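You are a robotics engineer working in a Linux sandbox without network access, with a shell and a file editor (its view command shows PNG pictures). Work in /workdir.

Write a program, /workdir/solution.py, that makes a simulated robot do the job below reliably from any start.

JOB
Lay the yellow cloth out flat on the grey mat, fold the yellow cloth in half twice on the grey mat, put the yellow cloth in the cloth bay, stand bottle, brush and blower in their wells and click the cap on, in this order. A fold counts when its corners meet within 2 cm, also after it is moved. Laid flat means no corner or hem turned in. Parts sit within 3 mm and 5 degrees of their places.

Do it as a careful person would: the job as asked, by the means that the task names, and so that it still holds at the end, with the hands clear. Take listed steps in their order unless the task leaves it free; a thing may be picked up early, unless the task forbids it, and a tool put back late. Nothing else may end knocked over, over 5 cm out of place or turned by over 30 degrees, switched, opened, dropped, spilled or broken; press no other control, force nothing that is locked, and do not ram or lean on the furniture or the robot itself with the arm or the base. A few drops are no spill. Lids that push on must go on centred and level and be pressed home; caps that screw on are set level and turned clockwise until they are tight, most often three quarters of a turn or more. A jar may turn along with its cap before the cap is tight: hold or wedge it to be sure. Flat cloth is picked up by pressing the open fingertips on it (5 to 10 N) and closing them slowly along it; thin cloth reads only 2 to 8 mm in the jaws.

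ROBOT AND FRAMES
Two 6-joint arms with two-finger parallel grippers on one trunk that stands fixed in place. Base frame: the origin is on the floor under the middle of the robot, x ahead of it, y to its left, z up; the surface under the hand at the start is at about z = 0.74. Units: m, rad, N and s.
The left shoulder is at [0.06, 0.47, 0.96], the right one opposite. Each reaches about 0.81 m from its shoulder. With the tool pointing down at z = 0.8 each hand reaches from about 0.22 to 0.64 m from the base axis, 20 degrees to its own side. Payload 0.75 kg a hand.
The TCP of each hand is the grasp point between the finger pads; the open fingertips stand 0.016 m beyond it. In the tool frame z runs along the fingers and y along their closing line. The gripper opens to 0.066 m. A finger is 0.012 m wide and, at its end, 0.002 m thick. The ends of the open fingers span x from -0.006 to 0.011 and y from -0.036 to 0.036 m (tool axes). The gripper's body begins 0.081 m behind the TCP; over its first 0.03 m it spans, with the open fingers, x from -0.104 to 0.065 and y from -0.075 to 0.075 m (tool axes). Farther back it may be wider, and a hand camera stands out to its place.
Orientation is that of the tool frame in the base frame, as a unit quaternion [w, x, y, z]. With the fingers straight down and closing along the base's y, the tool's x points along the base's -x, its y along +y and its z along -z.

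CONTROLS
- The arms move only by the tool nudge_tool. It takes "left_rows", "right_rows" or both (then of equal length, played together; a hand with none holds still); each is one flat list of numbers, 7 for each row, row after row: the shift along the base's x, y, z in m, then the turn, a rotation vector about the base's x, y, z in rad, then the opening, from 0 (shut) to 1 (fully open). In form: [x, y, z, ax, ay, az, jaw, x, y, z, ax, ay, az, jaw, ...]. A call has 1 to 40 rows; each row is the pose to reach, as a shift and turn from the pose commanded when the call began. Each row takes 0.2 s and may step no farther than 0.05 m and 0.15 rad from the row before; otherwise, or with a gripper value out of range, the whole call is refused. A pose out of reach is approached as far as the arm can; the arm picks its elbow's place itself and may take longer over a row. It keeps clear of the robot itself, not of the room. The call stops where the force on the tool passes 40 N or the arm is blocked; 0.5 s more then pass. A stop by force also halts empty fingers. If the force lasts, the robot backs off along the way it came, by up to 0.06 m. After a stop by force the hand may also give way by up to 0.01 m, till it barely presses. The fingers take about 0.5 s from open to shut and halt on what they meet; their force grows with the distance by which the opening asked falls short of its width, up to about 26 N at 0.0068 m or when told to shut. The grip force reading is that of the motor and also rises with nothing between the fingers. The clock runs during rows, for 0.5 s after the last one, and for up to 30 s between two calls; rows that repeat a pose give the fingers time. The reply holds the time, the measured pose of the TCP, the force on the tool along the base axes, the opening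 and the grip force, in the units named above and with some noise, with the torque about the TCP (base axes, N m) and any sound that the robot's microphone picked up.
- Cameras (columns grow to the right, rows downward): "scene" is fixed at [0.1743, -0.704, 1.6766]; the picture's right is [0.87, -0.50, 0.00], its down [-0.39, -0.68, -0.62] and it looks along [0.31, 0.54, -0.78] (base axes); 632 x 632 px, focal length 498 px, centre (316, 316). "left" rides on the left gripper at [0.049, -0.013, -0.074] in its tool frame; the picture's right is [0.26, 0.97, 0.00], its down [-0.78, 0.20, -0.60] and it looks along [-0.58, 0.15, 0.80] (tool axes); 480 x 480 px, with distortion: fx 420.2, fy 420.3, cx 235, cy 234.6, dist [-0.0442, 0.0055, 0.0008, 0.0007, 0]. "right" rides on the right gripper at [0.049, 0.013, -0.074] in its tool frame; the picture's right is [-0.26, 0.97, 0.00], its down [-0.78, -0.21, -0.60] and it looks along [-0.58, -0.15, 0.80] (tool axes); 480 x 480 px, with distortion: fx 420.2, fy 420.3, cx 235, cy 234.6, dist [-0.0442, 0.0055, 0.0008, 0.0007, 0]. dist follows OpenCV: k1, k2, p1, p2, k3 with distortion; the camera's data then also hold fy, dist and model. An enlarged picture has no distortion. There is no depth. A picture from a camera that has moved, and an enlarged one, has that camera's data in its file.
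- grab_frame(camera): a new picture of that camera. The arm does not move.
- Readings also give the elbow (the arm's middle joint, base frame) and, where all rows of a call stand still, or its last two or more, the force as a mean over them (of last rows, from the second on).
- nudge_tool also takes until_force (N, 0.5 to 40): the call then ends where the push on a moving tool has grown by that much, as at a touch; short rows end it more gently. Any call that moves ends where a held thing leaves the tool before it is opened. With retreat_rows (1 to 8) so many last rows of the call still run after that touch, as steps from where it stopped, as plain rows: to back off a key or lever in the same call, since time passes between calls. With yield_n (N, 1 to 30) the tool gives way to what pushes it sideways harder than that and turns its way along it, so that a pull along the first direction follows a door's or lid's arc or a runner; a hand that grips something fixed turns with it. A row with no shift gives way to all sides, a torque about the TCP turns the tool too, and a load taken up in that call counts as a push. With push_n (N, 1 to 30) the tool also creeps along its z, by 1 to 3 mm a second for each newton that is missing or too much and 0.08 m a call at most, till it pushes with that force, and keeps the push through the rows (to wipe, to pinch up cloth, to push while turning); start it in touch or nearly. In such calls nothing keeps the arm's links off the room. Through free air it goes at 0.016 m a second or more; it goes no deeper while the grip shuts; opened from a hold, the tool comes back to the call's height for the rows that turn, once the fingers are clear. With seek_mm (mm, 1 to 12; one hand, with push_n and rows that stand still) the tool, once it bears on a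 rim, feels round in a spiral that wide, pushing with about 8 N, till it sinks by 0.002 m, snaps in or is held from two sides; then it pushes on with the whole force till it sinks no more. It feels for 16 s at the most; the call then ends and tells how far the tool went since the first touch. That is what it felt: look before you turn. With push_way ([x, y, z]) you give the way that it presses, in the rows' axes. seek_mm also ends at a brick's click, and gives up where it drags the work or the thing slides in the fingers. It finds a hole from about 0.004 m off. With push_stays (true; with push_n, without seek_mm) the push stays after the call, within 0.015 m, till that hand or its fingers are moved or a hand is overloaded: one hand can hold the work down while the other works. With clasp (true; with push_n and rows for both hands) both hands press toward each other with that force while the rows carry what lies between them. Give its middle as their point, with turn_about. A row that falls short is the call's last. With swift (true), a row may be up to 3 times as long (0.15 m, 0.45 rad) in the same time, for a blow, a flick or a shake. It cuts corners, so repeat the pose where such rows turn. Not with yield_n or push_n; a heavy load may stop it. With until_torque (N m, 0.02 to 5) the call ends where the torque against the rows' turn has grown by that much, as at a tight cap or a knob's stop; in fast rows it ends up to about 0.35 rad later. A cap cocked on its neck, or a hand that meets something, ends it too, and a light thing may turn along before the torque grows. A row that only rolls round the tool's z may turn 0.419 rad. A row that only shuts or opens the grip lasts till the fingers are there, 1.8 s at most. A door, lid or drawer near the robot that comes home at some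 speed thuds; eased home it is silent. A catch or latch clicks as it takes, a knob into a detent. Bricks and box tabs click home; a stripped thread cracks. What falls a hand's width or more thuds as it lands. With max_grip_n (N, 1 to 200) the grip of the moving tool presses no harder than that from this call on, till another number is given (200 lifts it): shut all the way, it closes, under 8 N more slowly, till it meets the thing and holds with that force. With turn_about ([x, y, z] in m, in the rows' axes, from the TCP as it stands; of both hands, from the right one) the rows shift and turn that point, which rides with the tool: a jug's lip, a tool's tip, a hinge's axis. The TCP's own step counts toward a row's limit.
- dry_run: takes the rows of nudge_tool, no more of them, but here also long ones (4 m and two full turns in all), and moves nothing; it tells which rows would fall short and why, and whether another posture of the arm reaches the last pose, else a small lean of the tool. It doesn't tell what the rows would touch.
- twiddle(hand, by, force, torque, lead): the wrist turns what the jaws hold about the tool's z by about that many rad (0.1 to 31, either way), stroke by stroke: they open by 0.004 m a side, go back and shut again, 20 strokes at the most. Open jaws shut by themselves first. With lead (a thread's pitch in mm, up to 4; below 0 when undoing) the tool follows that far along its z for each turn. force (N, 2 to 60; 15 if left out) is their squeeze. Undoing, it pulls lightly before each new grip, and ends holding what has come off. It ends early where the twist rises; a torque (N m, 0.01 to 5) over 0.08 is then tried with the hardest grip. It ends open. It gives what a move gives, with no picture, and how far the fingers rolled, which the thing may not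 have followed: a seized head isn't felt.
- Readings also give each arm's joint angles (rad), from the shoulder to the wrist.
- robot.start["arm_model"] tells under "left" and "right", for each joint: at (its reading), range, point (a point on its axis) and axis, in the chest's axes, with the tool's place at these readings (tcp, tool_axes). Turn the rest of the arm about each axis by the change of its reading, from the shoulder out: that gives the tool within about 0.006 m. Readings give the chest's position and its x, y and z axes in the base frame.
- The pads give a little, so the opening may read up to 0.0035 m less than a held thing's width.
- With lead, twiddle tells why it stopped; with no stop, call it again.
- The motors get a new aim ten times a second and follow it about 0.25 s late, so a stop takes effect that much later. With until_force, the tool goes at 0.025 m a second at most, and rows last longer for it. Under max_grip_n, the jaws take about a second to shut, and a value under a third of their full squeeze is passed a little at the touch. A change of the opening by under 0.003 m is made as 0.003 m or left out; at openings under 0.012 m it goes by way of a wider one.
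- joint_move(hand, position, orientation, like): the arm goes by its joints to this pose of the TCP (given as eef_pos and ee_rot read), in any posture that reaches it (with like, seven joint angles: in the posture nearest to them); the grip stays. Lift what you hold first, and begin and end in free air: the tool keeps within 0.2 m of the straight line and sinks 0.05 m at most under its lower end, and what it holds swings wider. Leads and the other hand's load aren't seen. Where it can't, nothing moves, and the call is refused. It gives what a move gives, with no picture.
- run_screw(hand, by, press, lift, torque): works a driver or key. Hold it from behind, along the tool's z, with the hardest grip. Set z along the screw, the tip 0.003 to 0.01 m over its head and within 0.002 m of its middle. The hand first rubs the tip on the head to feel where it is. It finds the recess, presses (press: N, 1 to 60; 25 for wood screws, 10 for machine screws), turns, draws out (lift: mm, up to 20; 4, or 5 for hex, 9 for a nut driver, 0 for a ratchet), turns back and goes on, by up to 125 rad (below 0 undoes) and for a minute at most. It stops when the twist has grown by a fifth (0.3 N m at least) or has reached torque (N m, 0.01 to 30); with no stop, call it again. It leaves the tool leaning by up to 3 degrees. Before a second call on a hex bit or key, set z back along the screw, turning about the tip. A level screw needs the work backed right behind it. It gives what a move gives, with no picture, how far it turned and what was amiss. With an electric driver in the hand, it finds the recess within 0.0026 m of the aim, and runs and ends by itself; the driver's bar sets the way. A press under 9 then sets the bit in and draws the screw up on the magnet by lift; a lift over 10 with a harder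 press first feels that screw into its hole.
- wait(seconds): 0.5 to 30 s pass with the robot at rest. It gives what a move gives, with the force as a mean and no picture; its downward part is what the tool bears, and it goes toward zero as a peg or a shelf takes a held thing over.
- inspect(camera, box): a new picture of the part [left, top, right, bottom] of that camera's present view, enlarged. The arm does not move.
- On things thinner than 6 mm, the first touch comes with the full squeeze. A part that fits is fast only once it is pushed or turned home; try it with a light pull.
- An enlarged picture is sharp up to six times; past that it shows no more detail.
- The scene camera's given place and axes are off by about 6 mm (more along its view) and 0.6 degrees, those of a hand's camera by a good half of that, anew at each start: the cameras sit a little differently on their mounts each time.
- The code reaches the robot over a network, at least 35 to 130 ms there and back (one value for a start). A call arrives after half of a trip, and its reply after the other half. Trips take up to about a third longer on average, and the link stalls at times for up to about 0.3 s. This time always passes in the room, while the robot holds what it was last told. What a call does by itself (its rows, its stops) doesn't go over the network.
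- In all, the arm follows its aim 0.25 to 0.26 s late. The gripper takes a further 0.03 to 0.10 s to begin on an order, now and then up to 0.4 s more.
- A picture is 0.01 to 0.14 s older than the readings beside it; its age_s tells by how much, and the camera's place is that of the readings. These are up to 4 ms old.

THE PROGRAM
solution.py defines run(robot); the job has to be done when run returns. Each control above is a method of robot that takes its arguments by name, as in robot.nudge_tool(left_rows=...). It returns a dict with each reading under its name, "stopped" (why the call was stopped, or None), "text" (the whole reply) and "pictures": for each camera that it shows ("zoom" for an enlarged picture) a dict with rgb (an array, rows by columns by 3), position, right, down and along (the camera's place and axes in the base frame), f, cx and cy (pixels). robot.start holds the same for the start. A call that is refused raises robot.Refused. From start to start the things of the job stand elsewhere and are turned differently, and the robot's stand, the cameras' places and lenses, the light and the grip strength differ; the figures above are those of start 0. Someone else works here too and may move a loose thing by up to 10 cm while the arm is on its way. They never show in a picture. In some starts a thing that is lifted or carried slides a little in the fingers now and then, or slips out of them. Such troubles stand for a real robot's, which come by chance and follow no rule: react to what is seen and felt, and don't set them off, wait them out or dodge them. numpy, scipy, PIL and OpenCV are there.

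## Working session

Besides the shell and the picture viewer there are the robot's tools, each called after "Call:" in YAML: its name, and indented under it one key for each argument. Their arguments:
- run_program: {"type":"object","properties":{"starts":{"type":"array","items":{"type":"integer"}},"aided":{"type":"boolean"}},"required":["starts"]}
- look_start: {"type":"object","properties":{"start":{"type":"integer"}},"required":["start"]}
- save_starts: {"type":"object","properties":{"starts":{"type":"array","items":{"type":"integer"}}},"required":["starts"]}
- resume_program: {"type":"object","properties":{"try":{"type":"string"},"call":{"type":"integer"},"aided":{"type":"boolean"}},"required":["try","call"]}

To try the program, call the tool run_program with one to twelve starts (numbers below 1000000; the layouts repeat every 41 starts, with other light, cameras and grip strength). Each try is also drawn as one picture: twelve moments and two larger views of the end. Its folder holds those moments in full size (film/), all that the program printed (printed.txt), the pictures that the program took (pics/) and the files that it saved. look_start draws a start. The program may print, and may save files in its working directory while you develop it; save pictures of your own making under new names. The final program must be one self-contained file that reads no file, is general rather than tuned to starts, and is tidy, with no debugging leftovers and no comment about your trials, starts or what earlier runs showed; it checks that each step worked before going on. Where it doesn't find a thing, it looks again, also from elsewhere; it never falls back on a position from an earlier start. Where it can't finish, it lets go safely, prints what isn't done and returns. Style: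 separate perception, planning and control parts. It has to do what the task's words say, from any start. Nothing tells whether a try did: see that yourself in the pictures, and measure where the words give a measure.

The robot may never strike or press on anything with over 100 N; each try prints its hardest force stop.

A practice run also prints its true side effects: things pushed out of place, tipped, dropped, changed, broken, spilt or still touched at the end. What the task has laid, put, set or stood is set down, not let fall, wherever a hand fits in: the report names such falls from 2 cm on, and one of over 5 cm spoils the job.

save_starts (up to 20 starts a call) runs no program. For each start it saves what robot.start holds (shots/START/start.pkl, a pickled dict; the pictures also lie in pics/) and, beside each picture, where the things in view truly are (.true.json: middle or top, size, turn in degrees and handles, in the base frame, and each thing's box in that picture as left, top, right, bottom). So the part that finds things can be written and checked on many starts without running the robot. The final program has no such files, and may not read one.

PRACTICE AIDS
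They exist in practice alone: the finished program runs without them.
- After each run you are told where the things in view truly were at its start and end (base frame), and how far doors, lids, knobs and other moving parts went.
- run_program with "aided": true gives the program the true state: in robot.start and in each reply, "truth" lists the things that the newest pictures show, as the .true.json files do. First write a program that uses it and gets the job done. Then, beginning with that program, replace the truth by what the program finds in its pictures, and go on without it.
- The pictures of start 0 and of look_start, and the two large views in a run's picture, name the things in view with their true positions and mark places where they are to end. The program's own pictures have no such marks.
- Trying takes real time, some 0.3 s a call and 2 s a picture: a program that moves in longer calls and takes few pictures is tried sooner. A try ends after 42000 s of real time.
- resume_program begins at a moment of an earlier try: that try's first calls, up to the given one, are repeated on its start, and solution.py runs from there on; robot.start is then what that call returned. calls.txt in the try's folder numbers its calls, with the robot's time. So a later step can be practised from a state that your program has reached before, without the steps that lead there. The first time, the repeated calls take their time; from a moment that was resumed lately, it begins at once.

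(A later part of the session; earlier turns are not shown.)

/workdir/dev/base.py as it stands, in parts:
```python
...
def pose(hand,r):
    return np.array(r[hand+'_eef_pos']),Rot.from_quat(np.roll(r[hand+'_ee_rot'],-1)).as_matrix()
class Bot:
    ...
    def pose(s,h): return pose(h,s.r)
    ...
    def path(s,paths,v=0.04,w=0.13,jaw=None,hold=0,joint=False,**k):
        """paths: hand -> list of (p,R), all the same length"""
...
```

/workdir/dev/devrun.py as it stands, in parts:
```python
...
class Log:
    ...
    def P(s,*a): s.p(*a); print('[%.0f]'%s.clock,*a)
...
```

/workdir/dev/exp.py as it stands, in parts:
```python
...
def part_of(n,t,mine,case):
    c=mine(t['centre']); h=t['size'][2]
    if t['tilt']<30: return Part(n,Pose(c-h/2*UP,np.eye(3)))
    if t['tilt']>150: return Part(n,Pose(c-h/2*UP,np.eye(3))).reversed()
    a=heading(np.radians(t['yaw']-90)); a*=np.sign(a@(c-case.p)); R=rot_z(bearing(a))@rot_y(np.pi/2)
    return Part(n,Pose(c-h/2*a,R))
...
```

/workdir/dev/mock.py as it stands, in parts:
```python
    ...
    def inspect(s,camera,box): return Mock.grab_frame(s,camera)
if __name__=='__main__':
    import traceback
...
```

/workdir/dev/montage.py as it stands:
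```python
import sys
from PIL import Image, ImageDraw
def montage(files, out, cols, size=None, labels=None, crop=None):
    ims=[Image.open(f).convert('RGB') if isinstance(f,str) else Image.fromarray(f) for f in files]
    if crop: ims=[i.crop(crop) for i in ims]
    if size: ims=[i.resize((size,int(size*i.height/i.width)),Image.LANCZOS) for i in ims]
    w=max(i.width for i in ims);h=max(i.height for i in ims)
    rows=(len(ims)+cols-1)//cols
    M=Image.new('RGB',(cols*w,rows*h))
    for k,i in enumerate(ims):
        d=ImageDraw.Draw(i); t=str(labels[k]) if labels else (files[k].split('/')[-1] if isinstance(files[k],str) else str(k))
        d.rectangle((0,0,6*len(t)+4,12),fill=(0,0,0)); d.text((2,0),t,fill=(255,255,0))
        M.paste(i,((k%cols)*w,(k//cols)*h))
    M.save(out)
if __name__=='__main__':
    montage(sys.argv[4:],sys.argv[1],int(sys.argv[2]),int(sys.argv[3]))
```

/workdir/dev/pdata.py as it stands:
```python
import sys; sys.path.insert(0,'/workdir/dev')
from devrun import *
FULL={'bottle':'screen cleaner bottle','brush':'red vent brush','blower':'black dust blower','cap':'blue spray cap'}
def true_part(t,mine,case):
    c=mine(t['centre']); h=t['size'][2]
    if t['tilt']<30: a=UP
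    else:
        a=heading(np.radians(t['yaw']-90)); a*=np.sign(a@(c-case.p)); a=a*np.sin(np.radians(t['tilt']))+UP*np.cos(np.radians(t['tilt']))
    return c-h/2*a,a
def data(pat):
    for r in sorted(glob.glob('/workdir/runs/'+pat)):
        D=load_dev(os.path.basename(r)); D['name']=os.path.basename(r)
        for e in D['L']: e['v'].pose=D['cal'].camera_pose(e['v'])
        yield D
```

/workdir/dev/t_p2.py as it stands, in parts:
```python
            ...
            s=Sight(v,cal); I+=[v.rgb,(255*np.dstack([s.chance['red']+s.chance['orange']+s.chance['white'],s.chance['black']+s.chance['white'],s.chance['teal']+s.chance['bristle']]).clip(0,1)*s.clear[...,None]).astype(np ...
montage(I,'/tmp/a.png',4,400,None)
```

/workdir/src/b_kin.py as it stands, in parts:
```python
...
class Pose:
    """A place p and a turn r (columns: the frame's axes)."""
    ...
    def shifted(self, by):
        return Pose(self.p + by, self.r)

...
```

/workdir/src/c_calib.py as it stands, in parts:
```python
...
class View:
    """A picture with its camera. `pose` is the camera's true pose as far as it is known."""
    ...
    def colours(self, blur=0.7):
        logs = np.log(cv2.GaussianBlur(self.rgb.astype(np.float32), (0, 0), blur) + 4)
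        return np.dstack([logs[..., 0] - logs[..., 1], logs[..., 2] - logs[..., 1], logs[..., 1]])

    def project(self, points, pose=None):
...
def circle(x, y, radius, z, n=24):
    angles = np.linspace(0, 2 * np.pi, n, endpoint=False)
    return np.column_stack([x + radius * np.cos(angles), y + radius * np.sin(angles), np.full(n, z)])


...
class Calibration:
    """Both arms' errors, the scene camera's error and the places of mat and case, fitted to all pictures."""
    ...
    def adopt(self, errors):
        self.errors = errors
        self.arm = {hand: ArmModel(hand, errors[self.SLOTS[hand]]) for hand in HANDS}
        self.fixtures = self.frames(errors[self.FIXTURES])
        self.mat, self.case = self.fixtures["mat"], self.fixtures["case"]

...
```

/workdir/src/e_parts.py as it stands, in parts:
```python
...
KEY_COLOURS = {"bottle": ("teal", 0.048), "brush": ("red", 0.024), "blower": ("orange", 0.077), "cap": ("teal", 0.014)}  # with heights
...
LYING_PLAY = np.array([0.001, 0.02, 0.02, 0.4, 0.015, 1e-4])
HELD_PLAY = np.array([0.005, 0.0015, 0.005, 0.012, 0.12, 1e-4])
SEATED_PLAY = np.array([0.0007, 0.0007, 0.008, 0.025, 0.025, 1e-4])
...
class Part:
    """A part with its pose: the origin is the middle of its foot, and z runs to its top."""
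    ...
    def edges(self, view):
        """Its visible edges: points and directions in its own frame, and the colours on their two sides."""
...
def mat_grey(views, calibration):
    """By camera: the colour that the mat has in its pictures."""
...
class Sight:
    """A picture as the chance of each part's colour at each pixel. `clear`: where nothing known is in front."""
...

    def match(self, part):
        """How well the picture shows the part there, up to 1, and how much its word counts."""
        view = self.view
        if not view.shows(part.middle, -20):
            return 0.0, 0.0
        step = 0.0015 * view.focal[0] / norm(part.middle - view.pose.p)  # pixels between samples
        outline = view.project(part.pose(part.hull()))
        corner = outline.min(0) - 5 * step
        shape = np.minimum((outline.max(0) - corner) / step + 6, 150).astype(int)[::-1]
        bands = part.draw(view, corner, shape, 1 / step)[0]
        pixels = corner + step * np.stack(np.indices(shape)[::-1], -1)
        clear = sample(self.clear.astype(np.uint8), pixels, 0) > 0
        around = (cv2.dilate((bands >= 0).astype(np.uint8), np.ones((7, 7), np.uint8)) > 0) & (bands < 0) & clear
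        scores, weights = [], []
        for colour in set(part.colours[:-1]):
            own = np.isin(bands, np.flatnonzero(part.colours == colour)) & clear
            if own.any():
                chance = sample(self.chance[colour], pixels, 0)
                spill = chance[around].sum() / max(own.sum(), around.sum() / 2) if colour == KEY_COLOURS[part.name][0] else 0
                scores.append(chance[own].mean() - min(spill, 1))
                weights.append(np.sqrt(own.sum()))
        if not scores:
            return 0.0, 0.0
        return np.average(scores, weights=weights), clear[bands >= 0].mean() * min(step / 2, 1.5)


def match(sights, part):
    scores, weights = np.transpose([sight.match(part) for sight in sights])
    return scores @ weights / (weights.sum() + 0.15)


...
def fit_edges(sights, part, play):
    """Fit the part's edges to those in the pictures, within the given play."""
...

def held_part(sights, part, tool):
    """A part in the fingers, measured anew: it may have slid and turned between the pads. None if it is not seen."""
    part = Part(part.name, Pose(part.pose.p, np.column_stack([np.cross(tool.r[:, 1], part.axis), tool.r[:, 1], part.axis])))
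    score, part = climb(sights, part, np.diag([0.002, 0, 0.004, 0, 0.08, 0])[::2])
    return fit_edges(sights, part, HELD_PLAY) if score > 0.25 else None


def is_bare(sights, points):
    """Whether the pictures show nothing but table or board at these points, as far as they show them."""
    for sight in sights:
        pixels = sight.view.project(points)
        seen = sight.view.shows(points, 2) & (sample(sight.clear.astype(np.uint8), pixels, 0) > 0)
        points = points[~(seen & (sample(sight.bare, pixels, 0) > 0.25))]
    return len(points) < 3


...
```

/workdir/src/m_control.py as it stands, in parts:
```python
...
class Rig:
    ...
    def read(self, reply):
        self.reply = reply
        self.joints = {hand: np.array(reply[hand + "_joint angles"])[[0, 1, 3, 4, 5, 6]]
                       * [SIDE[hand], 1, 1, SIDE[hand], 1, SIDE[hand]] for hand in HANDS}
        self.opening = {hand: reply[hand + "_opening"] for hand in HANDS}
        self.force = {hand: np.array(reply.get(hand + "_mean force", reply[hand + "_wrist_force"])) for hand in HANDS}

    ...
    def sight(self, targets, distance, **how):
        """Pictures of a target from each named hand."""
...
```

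```bash
cd /workdir/dev; cat > t_hand.py <<'E'
from pdata import *
import re
def inhand(pat):
    for D in data(pat):
        cal=D['cal']; cal.grey=mat_grey([e['v'] for e in D['L'] if e['stage']=='start'],cal); name=None
        for l in open('/workdir/runs/%s/log.txt'%D['name']):
            m=re.match(r'\[(\d+) \d+\] picked (\w+) pitch ([\d.]+).*held (\[.*\])',l)
            if m: name=m[2]; pitch=float(m[3]); held=np.array(eval(m[4]))/1000
            m=re.match(r'\[(\d+) \d+\] (in hand|look_in_hand raised)',l)
            if m:
                e=[e for e in D['L'] if e['n']==int(m[1])]
                if e: yield D,e[0],name,pitch,held
if __name__=='__main__':
    ims=[]
    for D,e,name,pitch,held in inhand('045_start2*'):
        t=e['truth'][FULL[name]]
        if t['tilt']>30: continue
        p=part_of(name,t,D['mine'],D['cal'].case); v=e['v']; img=cv2.resize(v.rgb,None,fx=1,fy=1).copy()
        pts=p.edges(v)[0]
        for x in v.project(p.pose(pts)): cv2.circle(img,tuple(np.round(x).astype(int)),0,(255,0,255),-1)
        cv2.putText(img,'%s %d'%(D['name'][9:],e['n']),(60,40),0,.7,(255,0,0),2); ims.append((name,img[20:400,50:430]))
    sel=[i for n,i in ims if n=='bottle'][:8]+[i for n,i in ims if n=='brush'][:1]+[i for n,i in ims if n=='cap'][:1]+[i for n,i in ims if n=='blower'][:2]
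    cv2.imwrite('/tmp/a.png',np.vstack([np.hstack(sel[k:k+4]) for k in (0,4,8)])[...,::-1])
E
python t_hand.py; python t_pplan.py | grep -n FAIL
```

```text
27:26 2s bot^(0.00 0.1 0.1 h87 @[-85, -175]) | bot=(0.00 0.0 0.3 h55) bru=(0.00 0.1 1.0 h63) FAIL blower FAIL seat blower cap=(0.00 1.0 1.2 h139)
41:40 2s FAIL bottle | FAIL bottle FAIL seat bottle bru=(0.00 0.2 1.0 h66) blo=(0.00 0.1 1.0 h62) cap=(0.00 1.0 0.0 h142)
```

View /tmp/a.png

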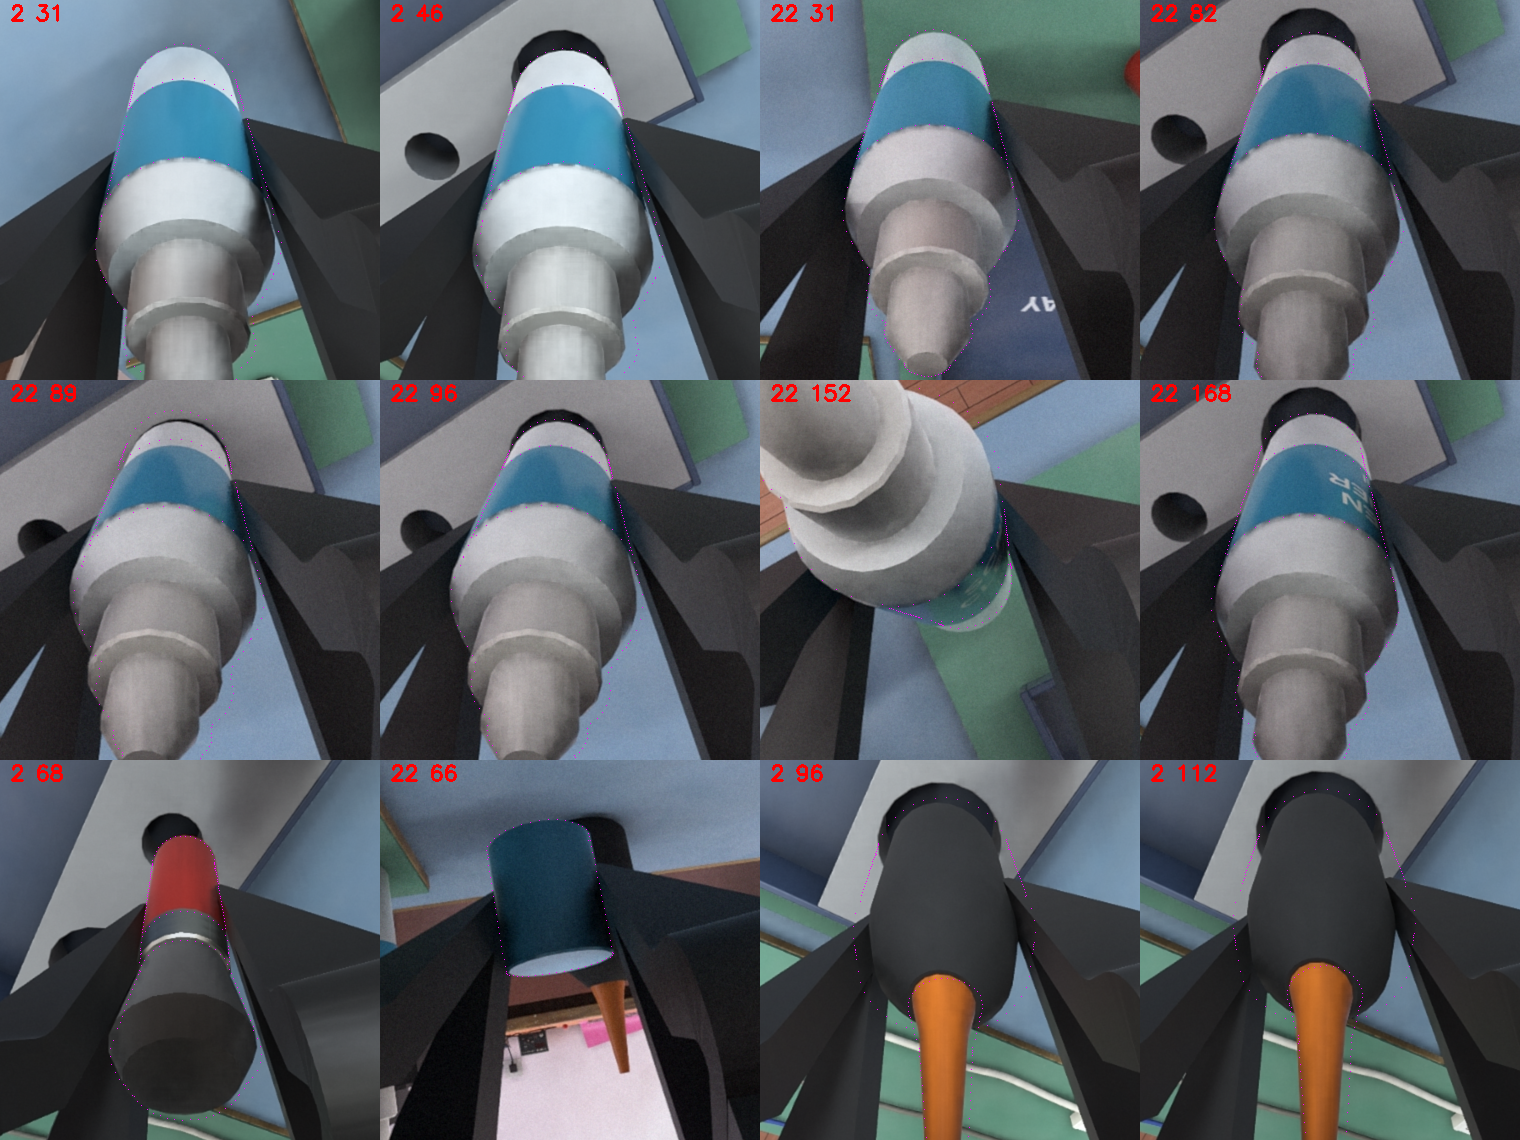

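```bash
cd /workdir/dev; cat > t_hand2.py <<'E'
from t_hand import *
import lib
R={}
cases=[]
for D,e,name,pitch,held in inhand('045_*'):
    t=e['truth'][FULL[name]]
    if t['tilt']>30: continue
    cal=D['cal']; v=e['v']; tool=v.pose@cal.arm['right'].mount.inv()
    a=np.array([-np.sign(held[0]-.004)*np.sin(pitch),0,-np.cos(pitch)]); y=np.array([0,1.,0])
    guess=Part(name,tool@Pose(held,np.column_stack([np.cross(y,a),y,a])))
    true=part_of(name,t,D['mine'],cal.case); S=Sight(v,cal)
    cases.append((D['name'][9:],e['n'],name,pitch,tool,guess,true,t['tilt'],v,cal))
pickle.dump([(c[0],c[1],c[2],c[3],(c[4].p,c[4].r),(c[5].pose.p,c[5].pose.r),(c[6].pose.p,c[6].pose.r),c[7],{**c[8].__dict__,'pose':(c[8].pose.p,c[8].pose.r),'read':(c[8].read.p,c[8].read.r)},(c[9].rough,c[9].errors,c[9].grey)) for c in cases],open('/tmp/hand.pkl','wb'))
print(len(cases))
E
python t_hand2.py
cat > t_hand3.py <<'E'
from pdata import *
import lib
def cases():
    for s,n,name,pitch,tool,g,t,tilt,vd,(rough,err,grey) in pickle.load(open('/tmp/hand.pkl','rb')):
        v=View.__new__(View); v.__dict__.update(vd); v.pose=Pose(*v.pose); v.read=Pose(*v.read)
        cal=Calibration(rough[:3],rough[3:]); cal.adopt(err); cal.grey=grey
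        yield s,n,name,pitch,Pose(*tool),Part(name,Pose(*g)),Part(name,Pose(*t)),tilt,v,cal
if __name__=='__main__':
    R={}
    for s,n,name,pitch,tool,g,t,tilt,v,cal in cases():
        S=Sight(v,cal); S.clear[:]=True
        p=held_part([S],g,tool); f=lambda p:(p.middle-t.middle)@tool.r*1000
        R.setdefault((name,pitch>0),[]).append((s,n,f(g),f(p) if p else np.full(3,np.nan),tilt,np.degrees(np.arccos(p.axis[2])) if p else np.nan))
    for k,L in R.items():
        G=np.array([l[2] for l in L]); P=np.array([l[3] for l in L])
        print(k,len(L),'guess',np.median(G,0).round(1),G.std(0).round(1),'fit',np.nanmedian(P,0).round(1),np.nanstd(P,0).round(1),'nan',np.isnan(P[:,0]).sum(),'tilt err',np.round(np.nanmax([abs(l[4]-l[5]) for l in L]),1))
        for l in L:
            if not np.abs(l[3]).max()<2 or np.abs(l[2]).max()>3: print('    ',l[0],l[1],l[2].round(1),l[3].round(1),l[4],round(l[5],1))
E
python t_hand3.py
```

```text
90
('bottle', True) 3 guess [-0.5  0.2 -1.2] [0.8 0.3 0.8] fit [-1.  -0.   0.6] [0.2 0.4 0.4] nan 0 tilt err 1.2
('brush', False) 20 guess [0.1 0.2 1.1] [1.1 0.4 1.1] fit [-0.1 -0.1  0.8] [0.3 0.3 0.5] nan 0 tilt err 1.0
     16 82 [-1.8  0.4  3.1] [0.4 0.  1.3] 1 1.2
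('bottle', False) 28 guess [-0.6  0.2  0.2] [1.3 0.5 4.7] fit [-1.  -0.4  2.9] [0.8 0.5 1.6] nan 0 tilt err 2.2
     0 62 [-1.8  0.9 -0.4] [-1.6  0.6  3.6] 0 0.6
     1 48 [-1.   0.3  0.8] [-0.9 -0.1  2.5] 1 0.5
     15 47 [2.2 1.2 0.7] [-1.   0.2  3.4] 1 1.1
     15 54 [2.2 1.3 0.3] [-0.9  0.4  2.6] 0 0.3
     16 61 [-1.2  0.2 -0.1] [-0.4 -0.2  2.5] 1 0.3
     2 31 [-0.8 -0.6  0.4] [-1.6 -1.4  3.8] 1 0.3
     2 46 [-0.1 -0.5 -0.1] [-1.5 -1.3  3.1] 1 1.1
     22 31 [-1.2  0.2 -6.9] [-1.8 -0.9  4.8] 0 0.6
     22 82 [-0.1  0.1 -0.1] [-1.4 -0.9  3.4] 1 0.9
     22 89 [-0.9 -0.3 -0.3] [-1.7 -0.8  3.5] 3 2.9
     22 96 [-0.4 -0.1  0.2] [-1.6 -1.2  5.3] 1 0.8
     22 168 [ 1.1  0.9 -0.4] [-1.4 -0.2  3.8] 1 1.4
     24 29 [ -0.6  -0.1 -24. ] [-2.4 -1.1  6.5] 1 1.1
     26 31 [ 0.1 -0.3  0.2] [ 1.2 -0.1  6.1] 1 3.2
     28 31 [0.3 0.2 0.2] [-1.8 -1.   4.2] 1 0.5
     28 47 [-2.4 -0.2  1.2] [-2.3 -1.3  5. ] 1 0.8
     28 54 [-1.6 -0.3  1.5] [-0.9 -1.1  2.6] 2 2.0
     35 45 [-2.1  0.1 -0. ] [-0.9 -0.5  2.1] 1 0.7
     4 31 [ 0.6  0.8 -0.1] [-1.4 -0.2  3.3] 0 0.4
     8 48 [3.1 0.8 1.9] [-0.6  0.3  2.1] 0 0.3
('blower', True) 2 guess [-0.1  0.   1.1] [1.2 0.7 0.1] fit [-3.5  0.1  4.3] [1.6 0.2 2. ] nan 0 tilt err 0.7
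     1 91 [1.1 0.7 1.3] [-5.1  0.3  6.3] 2 2.7
     35 100 [-1.3 -0.6  1. ] [-1.9 -0.1  2.3] 1 1.1
('blower', False) 34 guess [-0.2  0.3  0.4] [1.1 0.4 0.6] fit [-3.6 -0.9  7. ] [1.2 0.6 1.7] nan 0 tilt err 3.4
     1 107 [ 0.5 -0.   0.3] [-2.9 -1.   7.7] 1 0.6
     1 134 [-0.8  0.2  0.3] [-2.7 -1.1  6.7] 1 2.2
     1 170 [-0.8 -0.1  0. ] [-3.9 -1.2  8.3] 1 0.4
     1 187 [-0.6  0.2 -0.7] [-3.9 -1.2  8.1] 0 0.5
     15 118 [0.7 1.  0.5] [-2.5 -0.1  4.9] 1 1.9
     16 113 [-2.8  1.2  0.2] [-4.7 -1.2  7.3] 1 1.8
     16 130 [-2.4  0.6  0.4] [-3.9 -0.5  7.1] 1 0.2
     16 146 [-1.   0.9  2.1] [-4.  -0.8  8.5] 1 1.2
     16 162 [-0.2  0.5  1.1] [-3.2 -0.8  7.8] 1 0.1
     16 179 [-1.5  1.3  1.6] [-3.9 -0.7  7.7] 1 2.8
     16 206 [-0.8  0.4  1. ] [ 0.1 -0.1  7.4] 1 2.1
     2 96 [-0.3  0.1  0.4] [-3.6 -1.2  5.9] 1 0.6
     2 112 [-0.1 -0.3  0.5] [-2.7 -1.6  4.7] 1 0.8
     2 138 [0.5 0.4 0.1] [-2.9 -0.5  3.8] 1 1.3
     2 165 [-0.3  0.4  0.7] [-3.7 -0.4  6.8] 1 0.8
     2 182 [-0.6  0.2 -0.1] [-3.5 -0.6  5.1] 1 0.4
     2 198 [-0.3 -0.5  1. ] [-4.9 -1.5  6.9] 1 1.6
     22 48 [0.2 0.2 0.2] [-2.9  0.1  3.7] 1 1.7
     22 210 [0.2 0.1 1.2] [-3.6 -0.9  9.6] 1 4.4
     22 226 [-0.3 -0.2 -0.1] [-6.3 -2.4 10.8] 1 0.7
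     22 242 [0.9 0.6 1.2] [-3.1 -0.5  7.3] 1 0.9
     22 258 [-0.7  0.   0.1] [-6.7 -1.9 11.2] 1 1.0
     22 273 [-0.1  0.5 -0.3] [-6.2 -1.6  9.3] 0 1.4
     22 288 [ 1.4 -0.1  1.3] [-3.6 -1.   7.4] 1 0.5
     22 303 [2.8 0.  1.4] [-3.2 -1.2  8.1] 0 0.9
     24 72 [ 0.2 -0.2  1.4] [-4.7 -0.9  6.8] 1 2.4
     24 89 [0.2 0.8 0.9] [-4.  -0.6  6.7] 1 2.3
     24 138 [-0.3  0.6  0.4] [-4.6 -0.7  6.9] 1 2.3
     35 116 [-1.4 -0.1  0.3] [-3.  -1.3  4.9] 1 2.4
     8 105 [ 0.7  1.  -0. ] [-2.5 -0.3  5.5] 1 1.4
     8 120 [ 0.6  0.2 -0.3] [-4.6 -1.7  8.2] 1 0.9
     8 157 [ 1.1  0.4 -0.3] [-3.5 -0.9  6.9] 0 0.2
     8 173 [2.  0.8 1. ] [-2.5 -0.3  5.4] 1 1.0
     8 189 [1.3 0.8 0.3] [-2.9 -0.3  5.8] 0 1.1
('brush', True) 2 guess [-1.3 -0.2  2.1] [0.1 0.1 1. ] fit [-0.6 -0.1  1.7] [0.8 0.  1.5] nan 0 tilt err 8.3
     8 69 [-1.3 -0.1  3.1] [ 0.1 -0.   3.2] 1 9.3
('cap', True) 1 guess [-1.7  0.4  0.5] [0. 0. 0.] fit [-0.5 -0.   4.8] [0. 0. 0.] nan 0 tilt err 10.1
     22 66 [-1.7  0.4  0.5] [-0.5 -0.   4.8] 1 11.1
```

```bash
cd /workdir; python - <<'E'
p='/workdir/src/e_parts.py'; s=open(p).read()
a=s.index('def held_part('); b=s.index('def is_bare(')
s=s[:a]+'''def held_part(sight, part, tool):
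    """A part in the fingers, measured anew; None if it is not seen. A slide along its axis counts only if it is plain."""
    part = Part(part.name, Pose(part.pose.p, np.column_stack([np.cross(tool.r[:, 1], part.axis), tool.r[:, 1], part.axis])))
    sight.clear[:] = True
    slides = np.arange(-0.04, 0.0121, 0.002)
    scores = np.array([sight.match(Part(part.name, part.pose.shifted(slide * part.axis)))[0] for slide in slides])
    slide = slides[(scores - 0.03 * (np.abs(slides) > 0.001)).argmax()]
    if scores.max() < 0.25:
        return None
    slid = abs(slide) > 0.005
    return fit_edges([sight], Part(part.name, part.pose.shifted(slid * slide * part.axis)), SLID_PLAY if slid else HELD_PLAY)


'''+s[b:]
s=s.replace('HELD_PLAY = np.array([0.005, 0.0015, 0.005, 0.012, 0.12, 1e-4])','HELD_PLAY = np.array([0.002, 0.001, 0.0002, 0.008, 0.015, 1e-4])\nSLID_PLAY = np.array([0.0004, 0.001, 0.003, 0.008, 0.03, 1e-4])')
open(p,'w').write(s)
E
cd dev; sed -i 's/held_part(\[S\],g,tool)/held_part(S,g,tool)/' t_hand3.py; python t_hand3.py
```

```text
('bottle', True) 3 guess [-0.5  0.2 -1.2] [0.8 0.3 0.8] fit [ 0.4 -0.  -0.7] [0.6 0.4 0.3] nan 0 tilt err 0.7
('brush', False) 20 guess [0.1 0.2 1.1] [1.1 0.4 1.1] fit [-0.1 -0.1  0.9] [0.6 0.3 1.1] nan 0 tilt err 1.1
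     15 97 [0.2 1.1 2.8] [-1.1  0.3  2.7] 1 0.8
     16 82 [-1.8  0.4  3.1] [-0.3 -0.1  3.1] 1 0.9
('bottle', False) 28 guess [-0.6  0.2  0.2] [1.3 0.5 4.7] fit [-0.3 -0.3  0.4] [0.6 0.5 1.6] nan 0 tilt err 2.4
     22 31 [-1.2  0.2 -6.9] [-1.  -0.4  2. ] 0 0.5
     22 89 [-0.9 -0.3 -0.3] [-2.3 -0.5  6. ] 3 1.3
     22 96 [-0.4 -0.1  0.2] [-1.5 -0.7  6.7] 1 3.4
     24 29 [ -0.6  -0.1 -24. ] [-1.3 -0.5  1.8] 1 1.1
     8 48 [3.1 0.8 1.9] [-0.5  0.3  1.9] 0 0.3
('blower', True) 2 guess [-0.1  0.   1.1] [1.2 0.7 0.1] fit [-0.3  1.2  1.7] [0.8 1.  0.4] nan 0 tilt err 1.6
     1 91 [1.1 0.7 1.3] [0.5 2.2 2.1] 2 0.4
('blower', False) 34 guess [-0.2  0.3  0.4] [1.1 0.4 0.6] fit [-0.4  0.2  1. ] [1.  0.6 3. ] nan 0 tilt err 1.3
     1 107 [ 0.5 -0.   0.3] [-1.8 -0.9  7.8] 1 2.0
     1 134 [-0.8  0.2  0.3] [-1.8 -0.8  6.8] 1 0.6
     1 170 [-0.8 -0.1  0. ] [-2.8 -0.7  7.6] 1 1.6
     16 113 [-2.8  1.2  0.2] [-2.4  0.2  0.2] 1 1.3
     16 130 [-2.4  0.6  0.4] [-3.6 -0.3  7.1] 1 0.5
     16 146 [-1.   0.9  2.1] [-1.3  0.6  2.2] 1 1.4
     22 226 [-0.3 -0.2 -0.1] [-0.7 -0.6  7.9] 1 0.3
     22 258 [-0.7  0.   0.1] [-0.9 -0.3  9.7] 1 0.4
     22 273 [-0.1  0.5 -0.3] [-1.4 -0.6  7.9] 0 1.3
('brush', True) 2 guess [-1.3 -0.2  2.1] [0.1 0.1 1. ] fit [-2.1 -0.2  1.1] [0.3 0.3 0.8] nan 0 tilt err 1.4
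     8 69 [-1.3 -0.1  3.1] [-2.4 -0.5  2. ] 1 0.5
('cap', True) 1 guess [-1.7  0.4  0.5] [0. 0. 0.] fit [ 0.   0.6 -1.2] [0. 0. 0.] nan 0 tilt err 0.6
```

```bash
cd /workdir; python - <<'E'
p='/workdir/src/e_parts.py'; s=open(p).read()
s=s.replace('''    def match(self, part):
        """How well''','''    def match(self, part, colours=None):
        """How well''').replace('''        for colour in set(part.colours[:-1]):
            own =''','''        for colour in colours or set(part.colours[:-1]):
            own =''')
s=s.replace('''scores = np.array([sight.match(Part(part.name, part.pose.shifted(slide * part.axis)))[0] for slide in slides])''','''scores = np.array([sight.match(Part(part.name, part.pose.shifted(slide * part.axis)), KEY_COLOURS[part.name][:1])[0]
                       for slide in slides])''')
open(p,'w').write(s)
E
cd dev; python t_hand3.py; cat > /tmp/t.py <<'E'
import sys; sys.path.insert(0,'/workdir/dev')
from t_hand3 import *
for s,n,name,pitch,tool,g,t,tilt,v,cal in cases():
    if (s,n) in (('22',31),('22',89),('22',96),('24',29),('1',107),('16',130),('2',96),('16',82),('8',48),('28',47)):
        S=Sight(v,cal); S.clear[:]=True
        print(s,n,name,[int(100*S.match(Part(name,g.pose.shifted(x*g.axis)),KEY_COLOURS[name][:1])[0]) for x in np.arange(-.032,.0121,.004)])
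E
python /tmp/t.py
```

```text
('bottle', True) 3 guess [-0.5  0.2 -1.2] [0.8 0.3 0.8] fit [ 4.6  0.9 -5.4] [3.9 1.  4.1] nan 1 tilt err 0.4
     0 30 [-0.5  0.2 -0.3] [nan nan nan] 1 nan
     1 30 [-1.   0.4 -2.3] [ 8.5  1.8 -9.5] 1 1.4
('brush', False) 20 guess [0.1 0.2 1.1] [1.1 0.4 1.1] fit [-0.2 -0.1  1.1] [0.6 0.3 1. ] nan 0 tilt err 1.1
     15 97 [0.2 1.1 2.8] [-1.1  0.3  2.7] 1 0.8
     16 82 [-1.8  0.4  3.1] [-0.3 -0.1  3.1] 1 0.9
     24 51 [0.9 0.2 2.2] [-0.8 -0.3  2.2] 1 0.3
('bottle', False) 28 guess [-0.6  0.2  0.2] [1.3 0.5 4.7] fit [-0.2 -0.1  0.2] [0.6 0.5 1.1] nan 0 tilt err 2.4
     22 31 [-1.2  0.2 -6.9] [-0.6 -0.2  0.5] 0 0.6
     24 29 [ -0.6  -0.1 -24. ] [-1.1 -0.4  0.9] 1 1.2
     8 48 [3.1 0.8 1.9] [ 0.5  0.6 -4.4] 0 2.4
('blower', True) 2 guess [-0.1  0.   1.1] [1.2 0.7 0.1] fit [-1.1  0.2  1.3] [0. 0. 0.] nan 1 tilt err 0.5
     1 91 [1.1 0.7 1.3] [nan nan nan] 2 nan
('blower', False) 34 guess [-0.2  0.3  0.4] [1.1 0.4 0.6] fit [-0.1  0.4  0.6] [1.  0.5 2. ] nan 0 tilt err 0.9
     16 113 [-2.8  1.2  0.2] [-2.4  0.2  0.2] 1 1.3
     16 130 [-2.4  0.6  0.4] [-3.6 -0.3  7.1] 1 0.5
     16 146 [-1.   0.9  2.1] [-1.3  0.6  2.2] 1 1.4
     22 258 [-0.7  0.   0.1] [-0.9 -0.3  9.7] 1 0.4
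('brush', True) 2 guess [-1.3 -0.2  2.1] [0.1 0.1 1. ] fit [-1.8  0.1  0.3] [0. 0. 0.] nan 1 tilt err 1.4
     8 69 [-1.3 -0.1  3.1] [nan nan nan] 1 nan
('cap', True) 1 guess [-1.7  0.4  0.5] [0. 0. 0.] fit [ 0.   0.6 -1.2] [0. 0. 0.] nan 0 tilt err 0.6
1 107 blower [2, 12, 24, 35, 54, 60, 63, 62, 59, 51, 44, 38]
16 82 brush [33, 40, 49, 53, 60, 68, 74, 78, 73, 61, 51, 35]
16 130 blower [0, 8, 22, 37, 47, 61, 69, 71, 66, 60, 51, 46]
2 96 blower [0, 8, 18, 31, 46, 57, 64, 67, 68, 58, 51, 45]
22 31 bottle [34, 45, 58, 65, 71, 80, 85, 75, 62, 47, 35, 27]
22 89 bottle [-4, 9, 17, 29, 40, 48, 56, 62, 60, 55, 45, 36]
22 96 bottle [-4, 9, 18, 29, 40, 47, 56, 62, 60, 55, 44, 36]
24 29 bottle [56, 69, 76, 72, 59, 48, 38, 30, 20, 13, 7, 0]
28 47 bottle [10, 23, 35, 50, 59, 68, 76, 79, 79, 62, 49, 40]
8 48 bottle [-8, -6, -4, 1, 13, 26, 30, 33, 43, 48, 58, 52]
```

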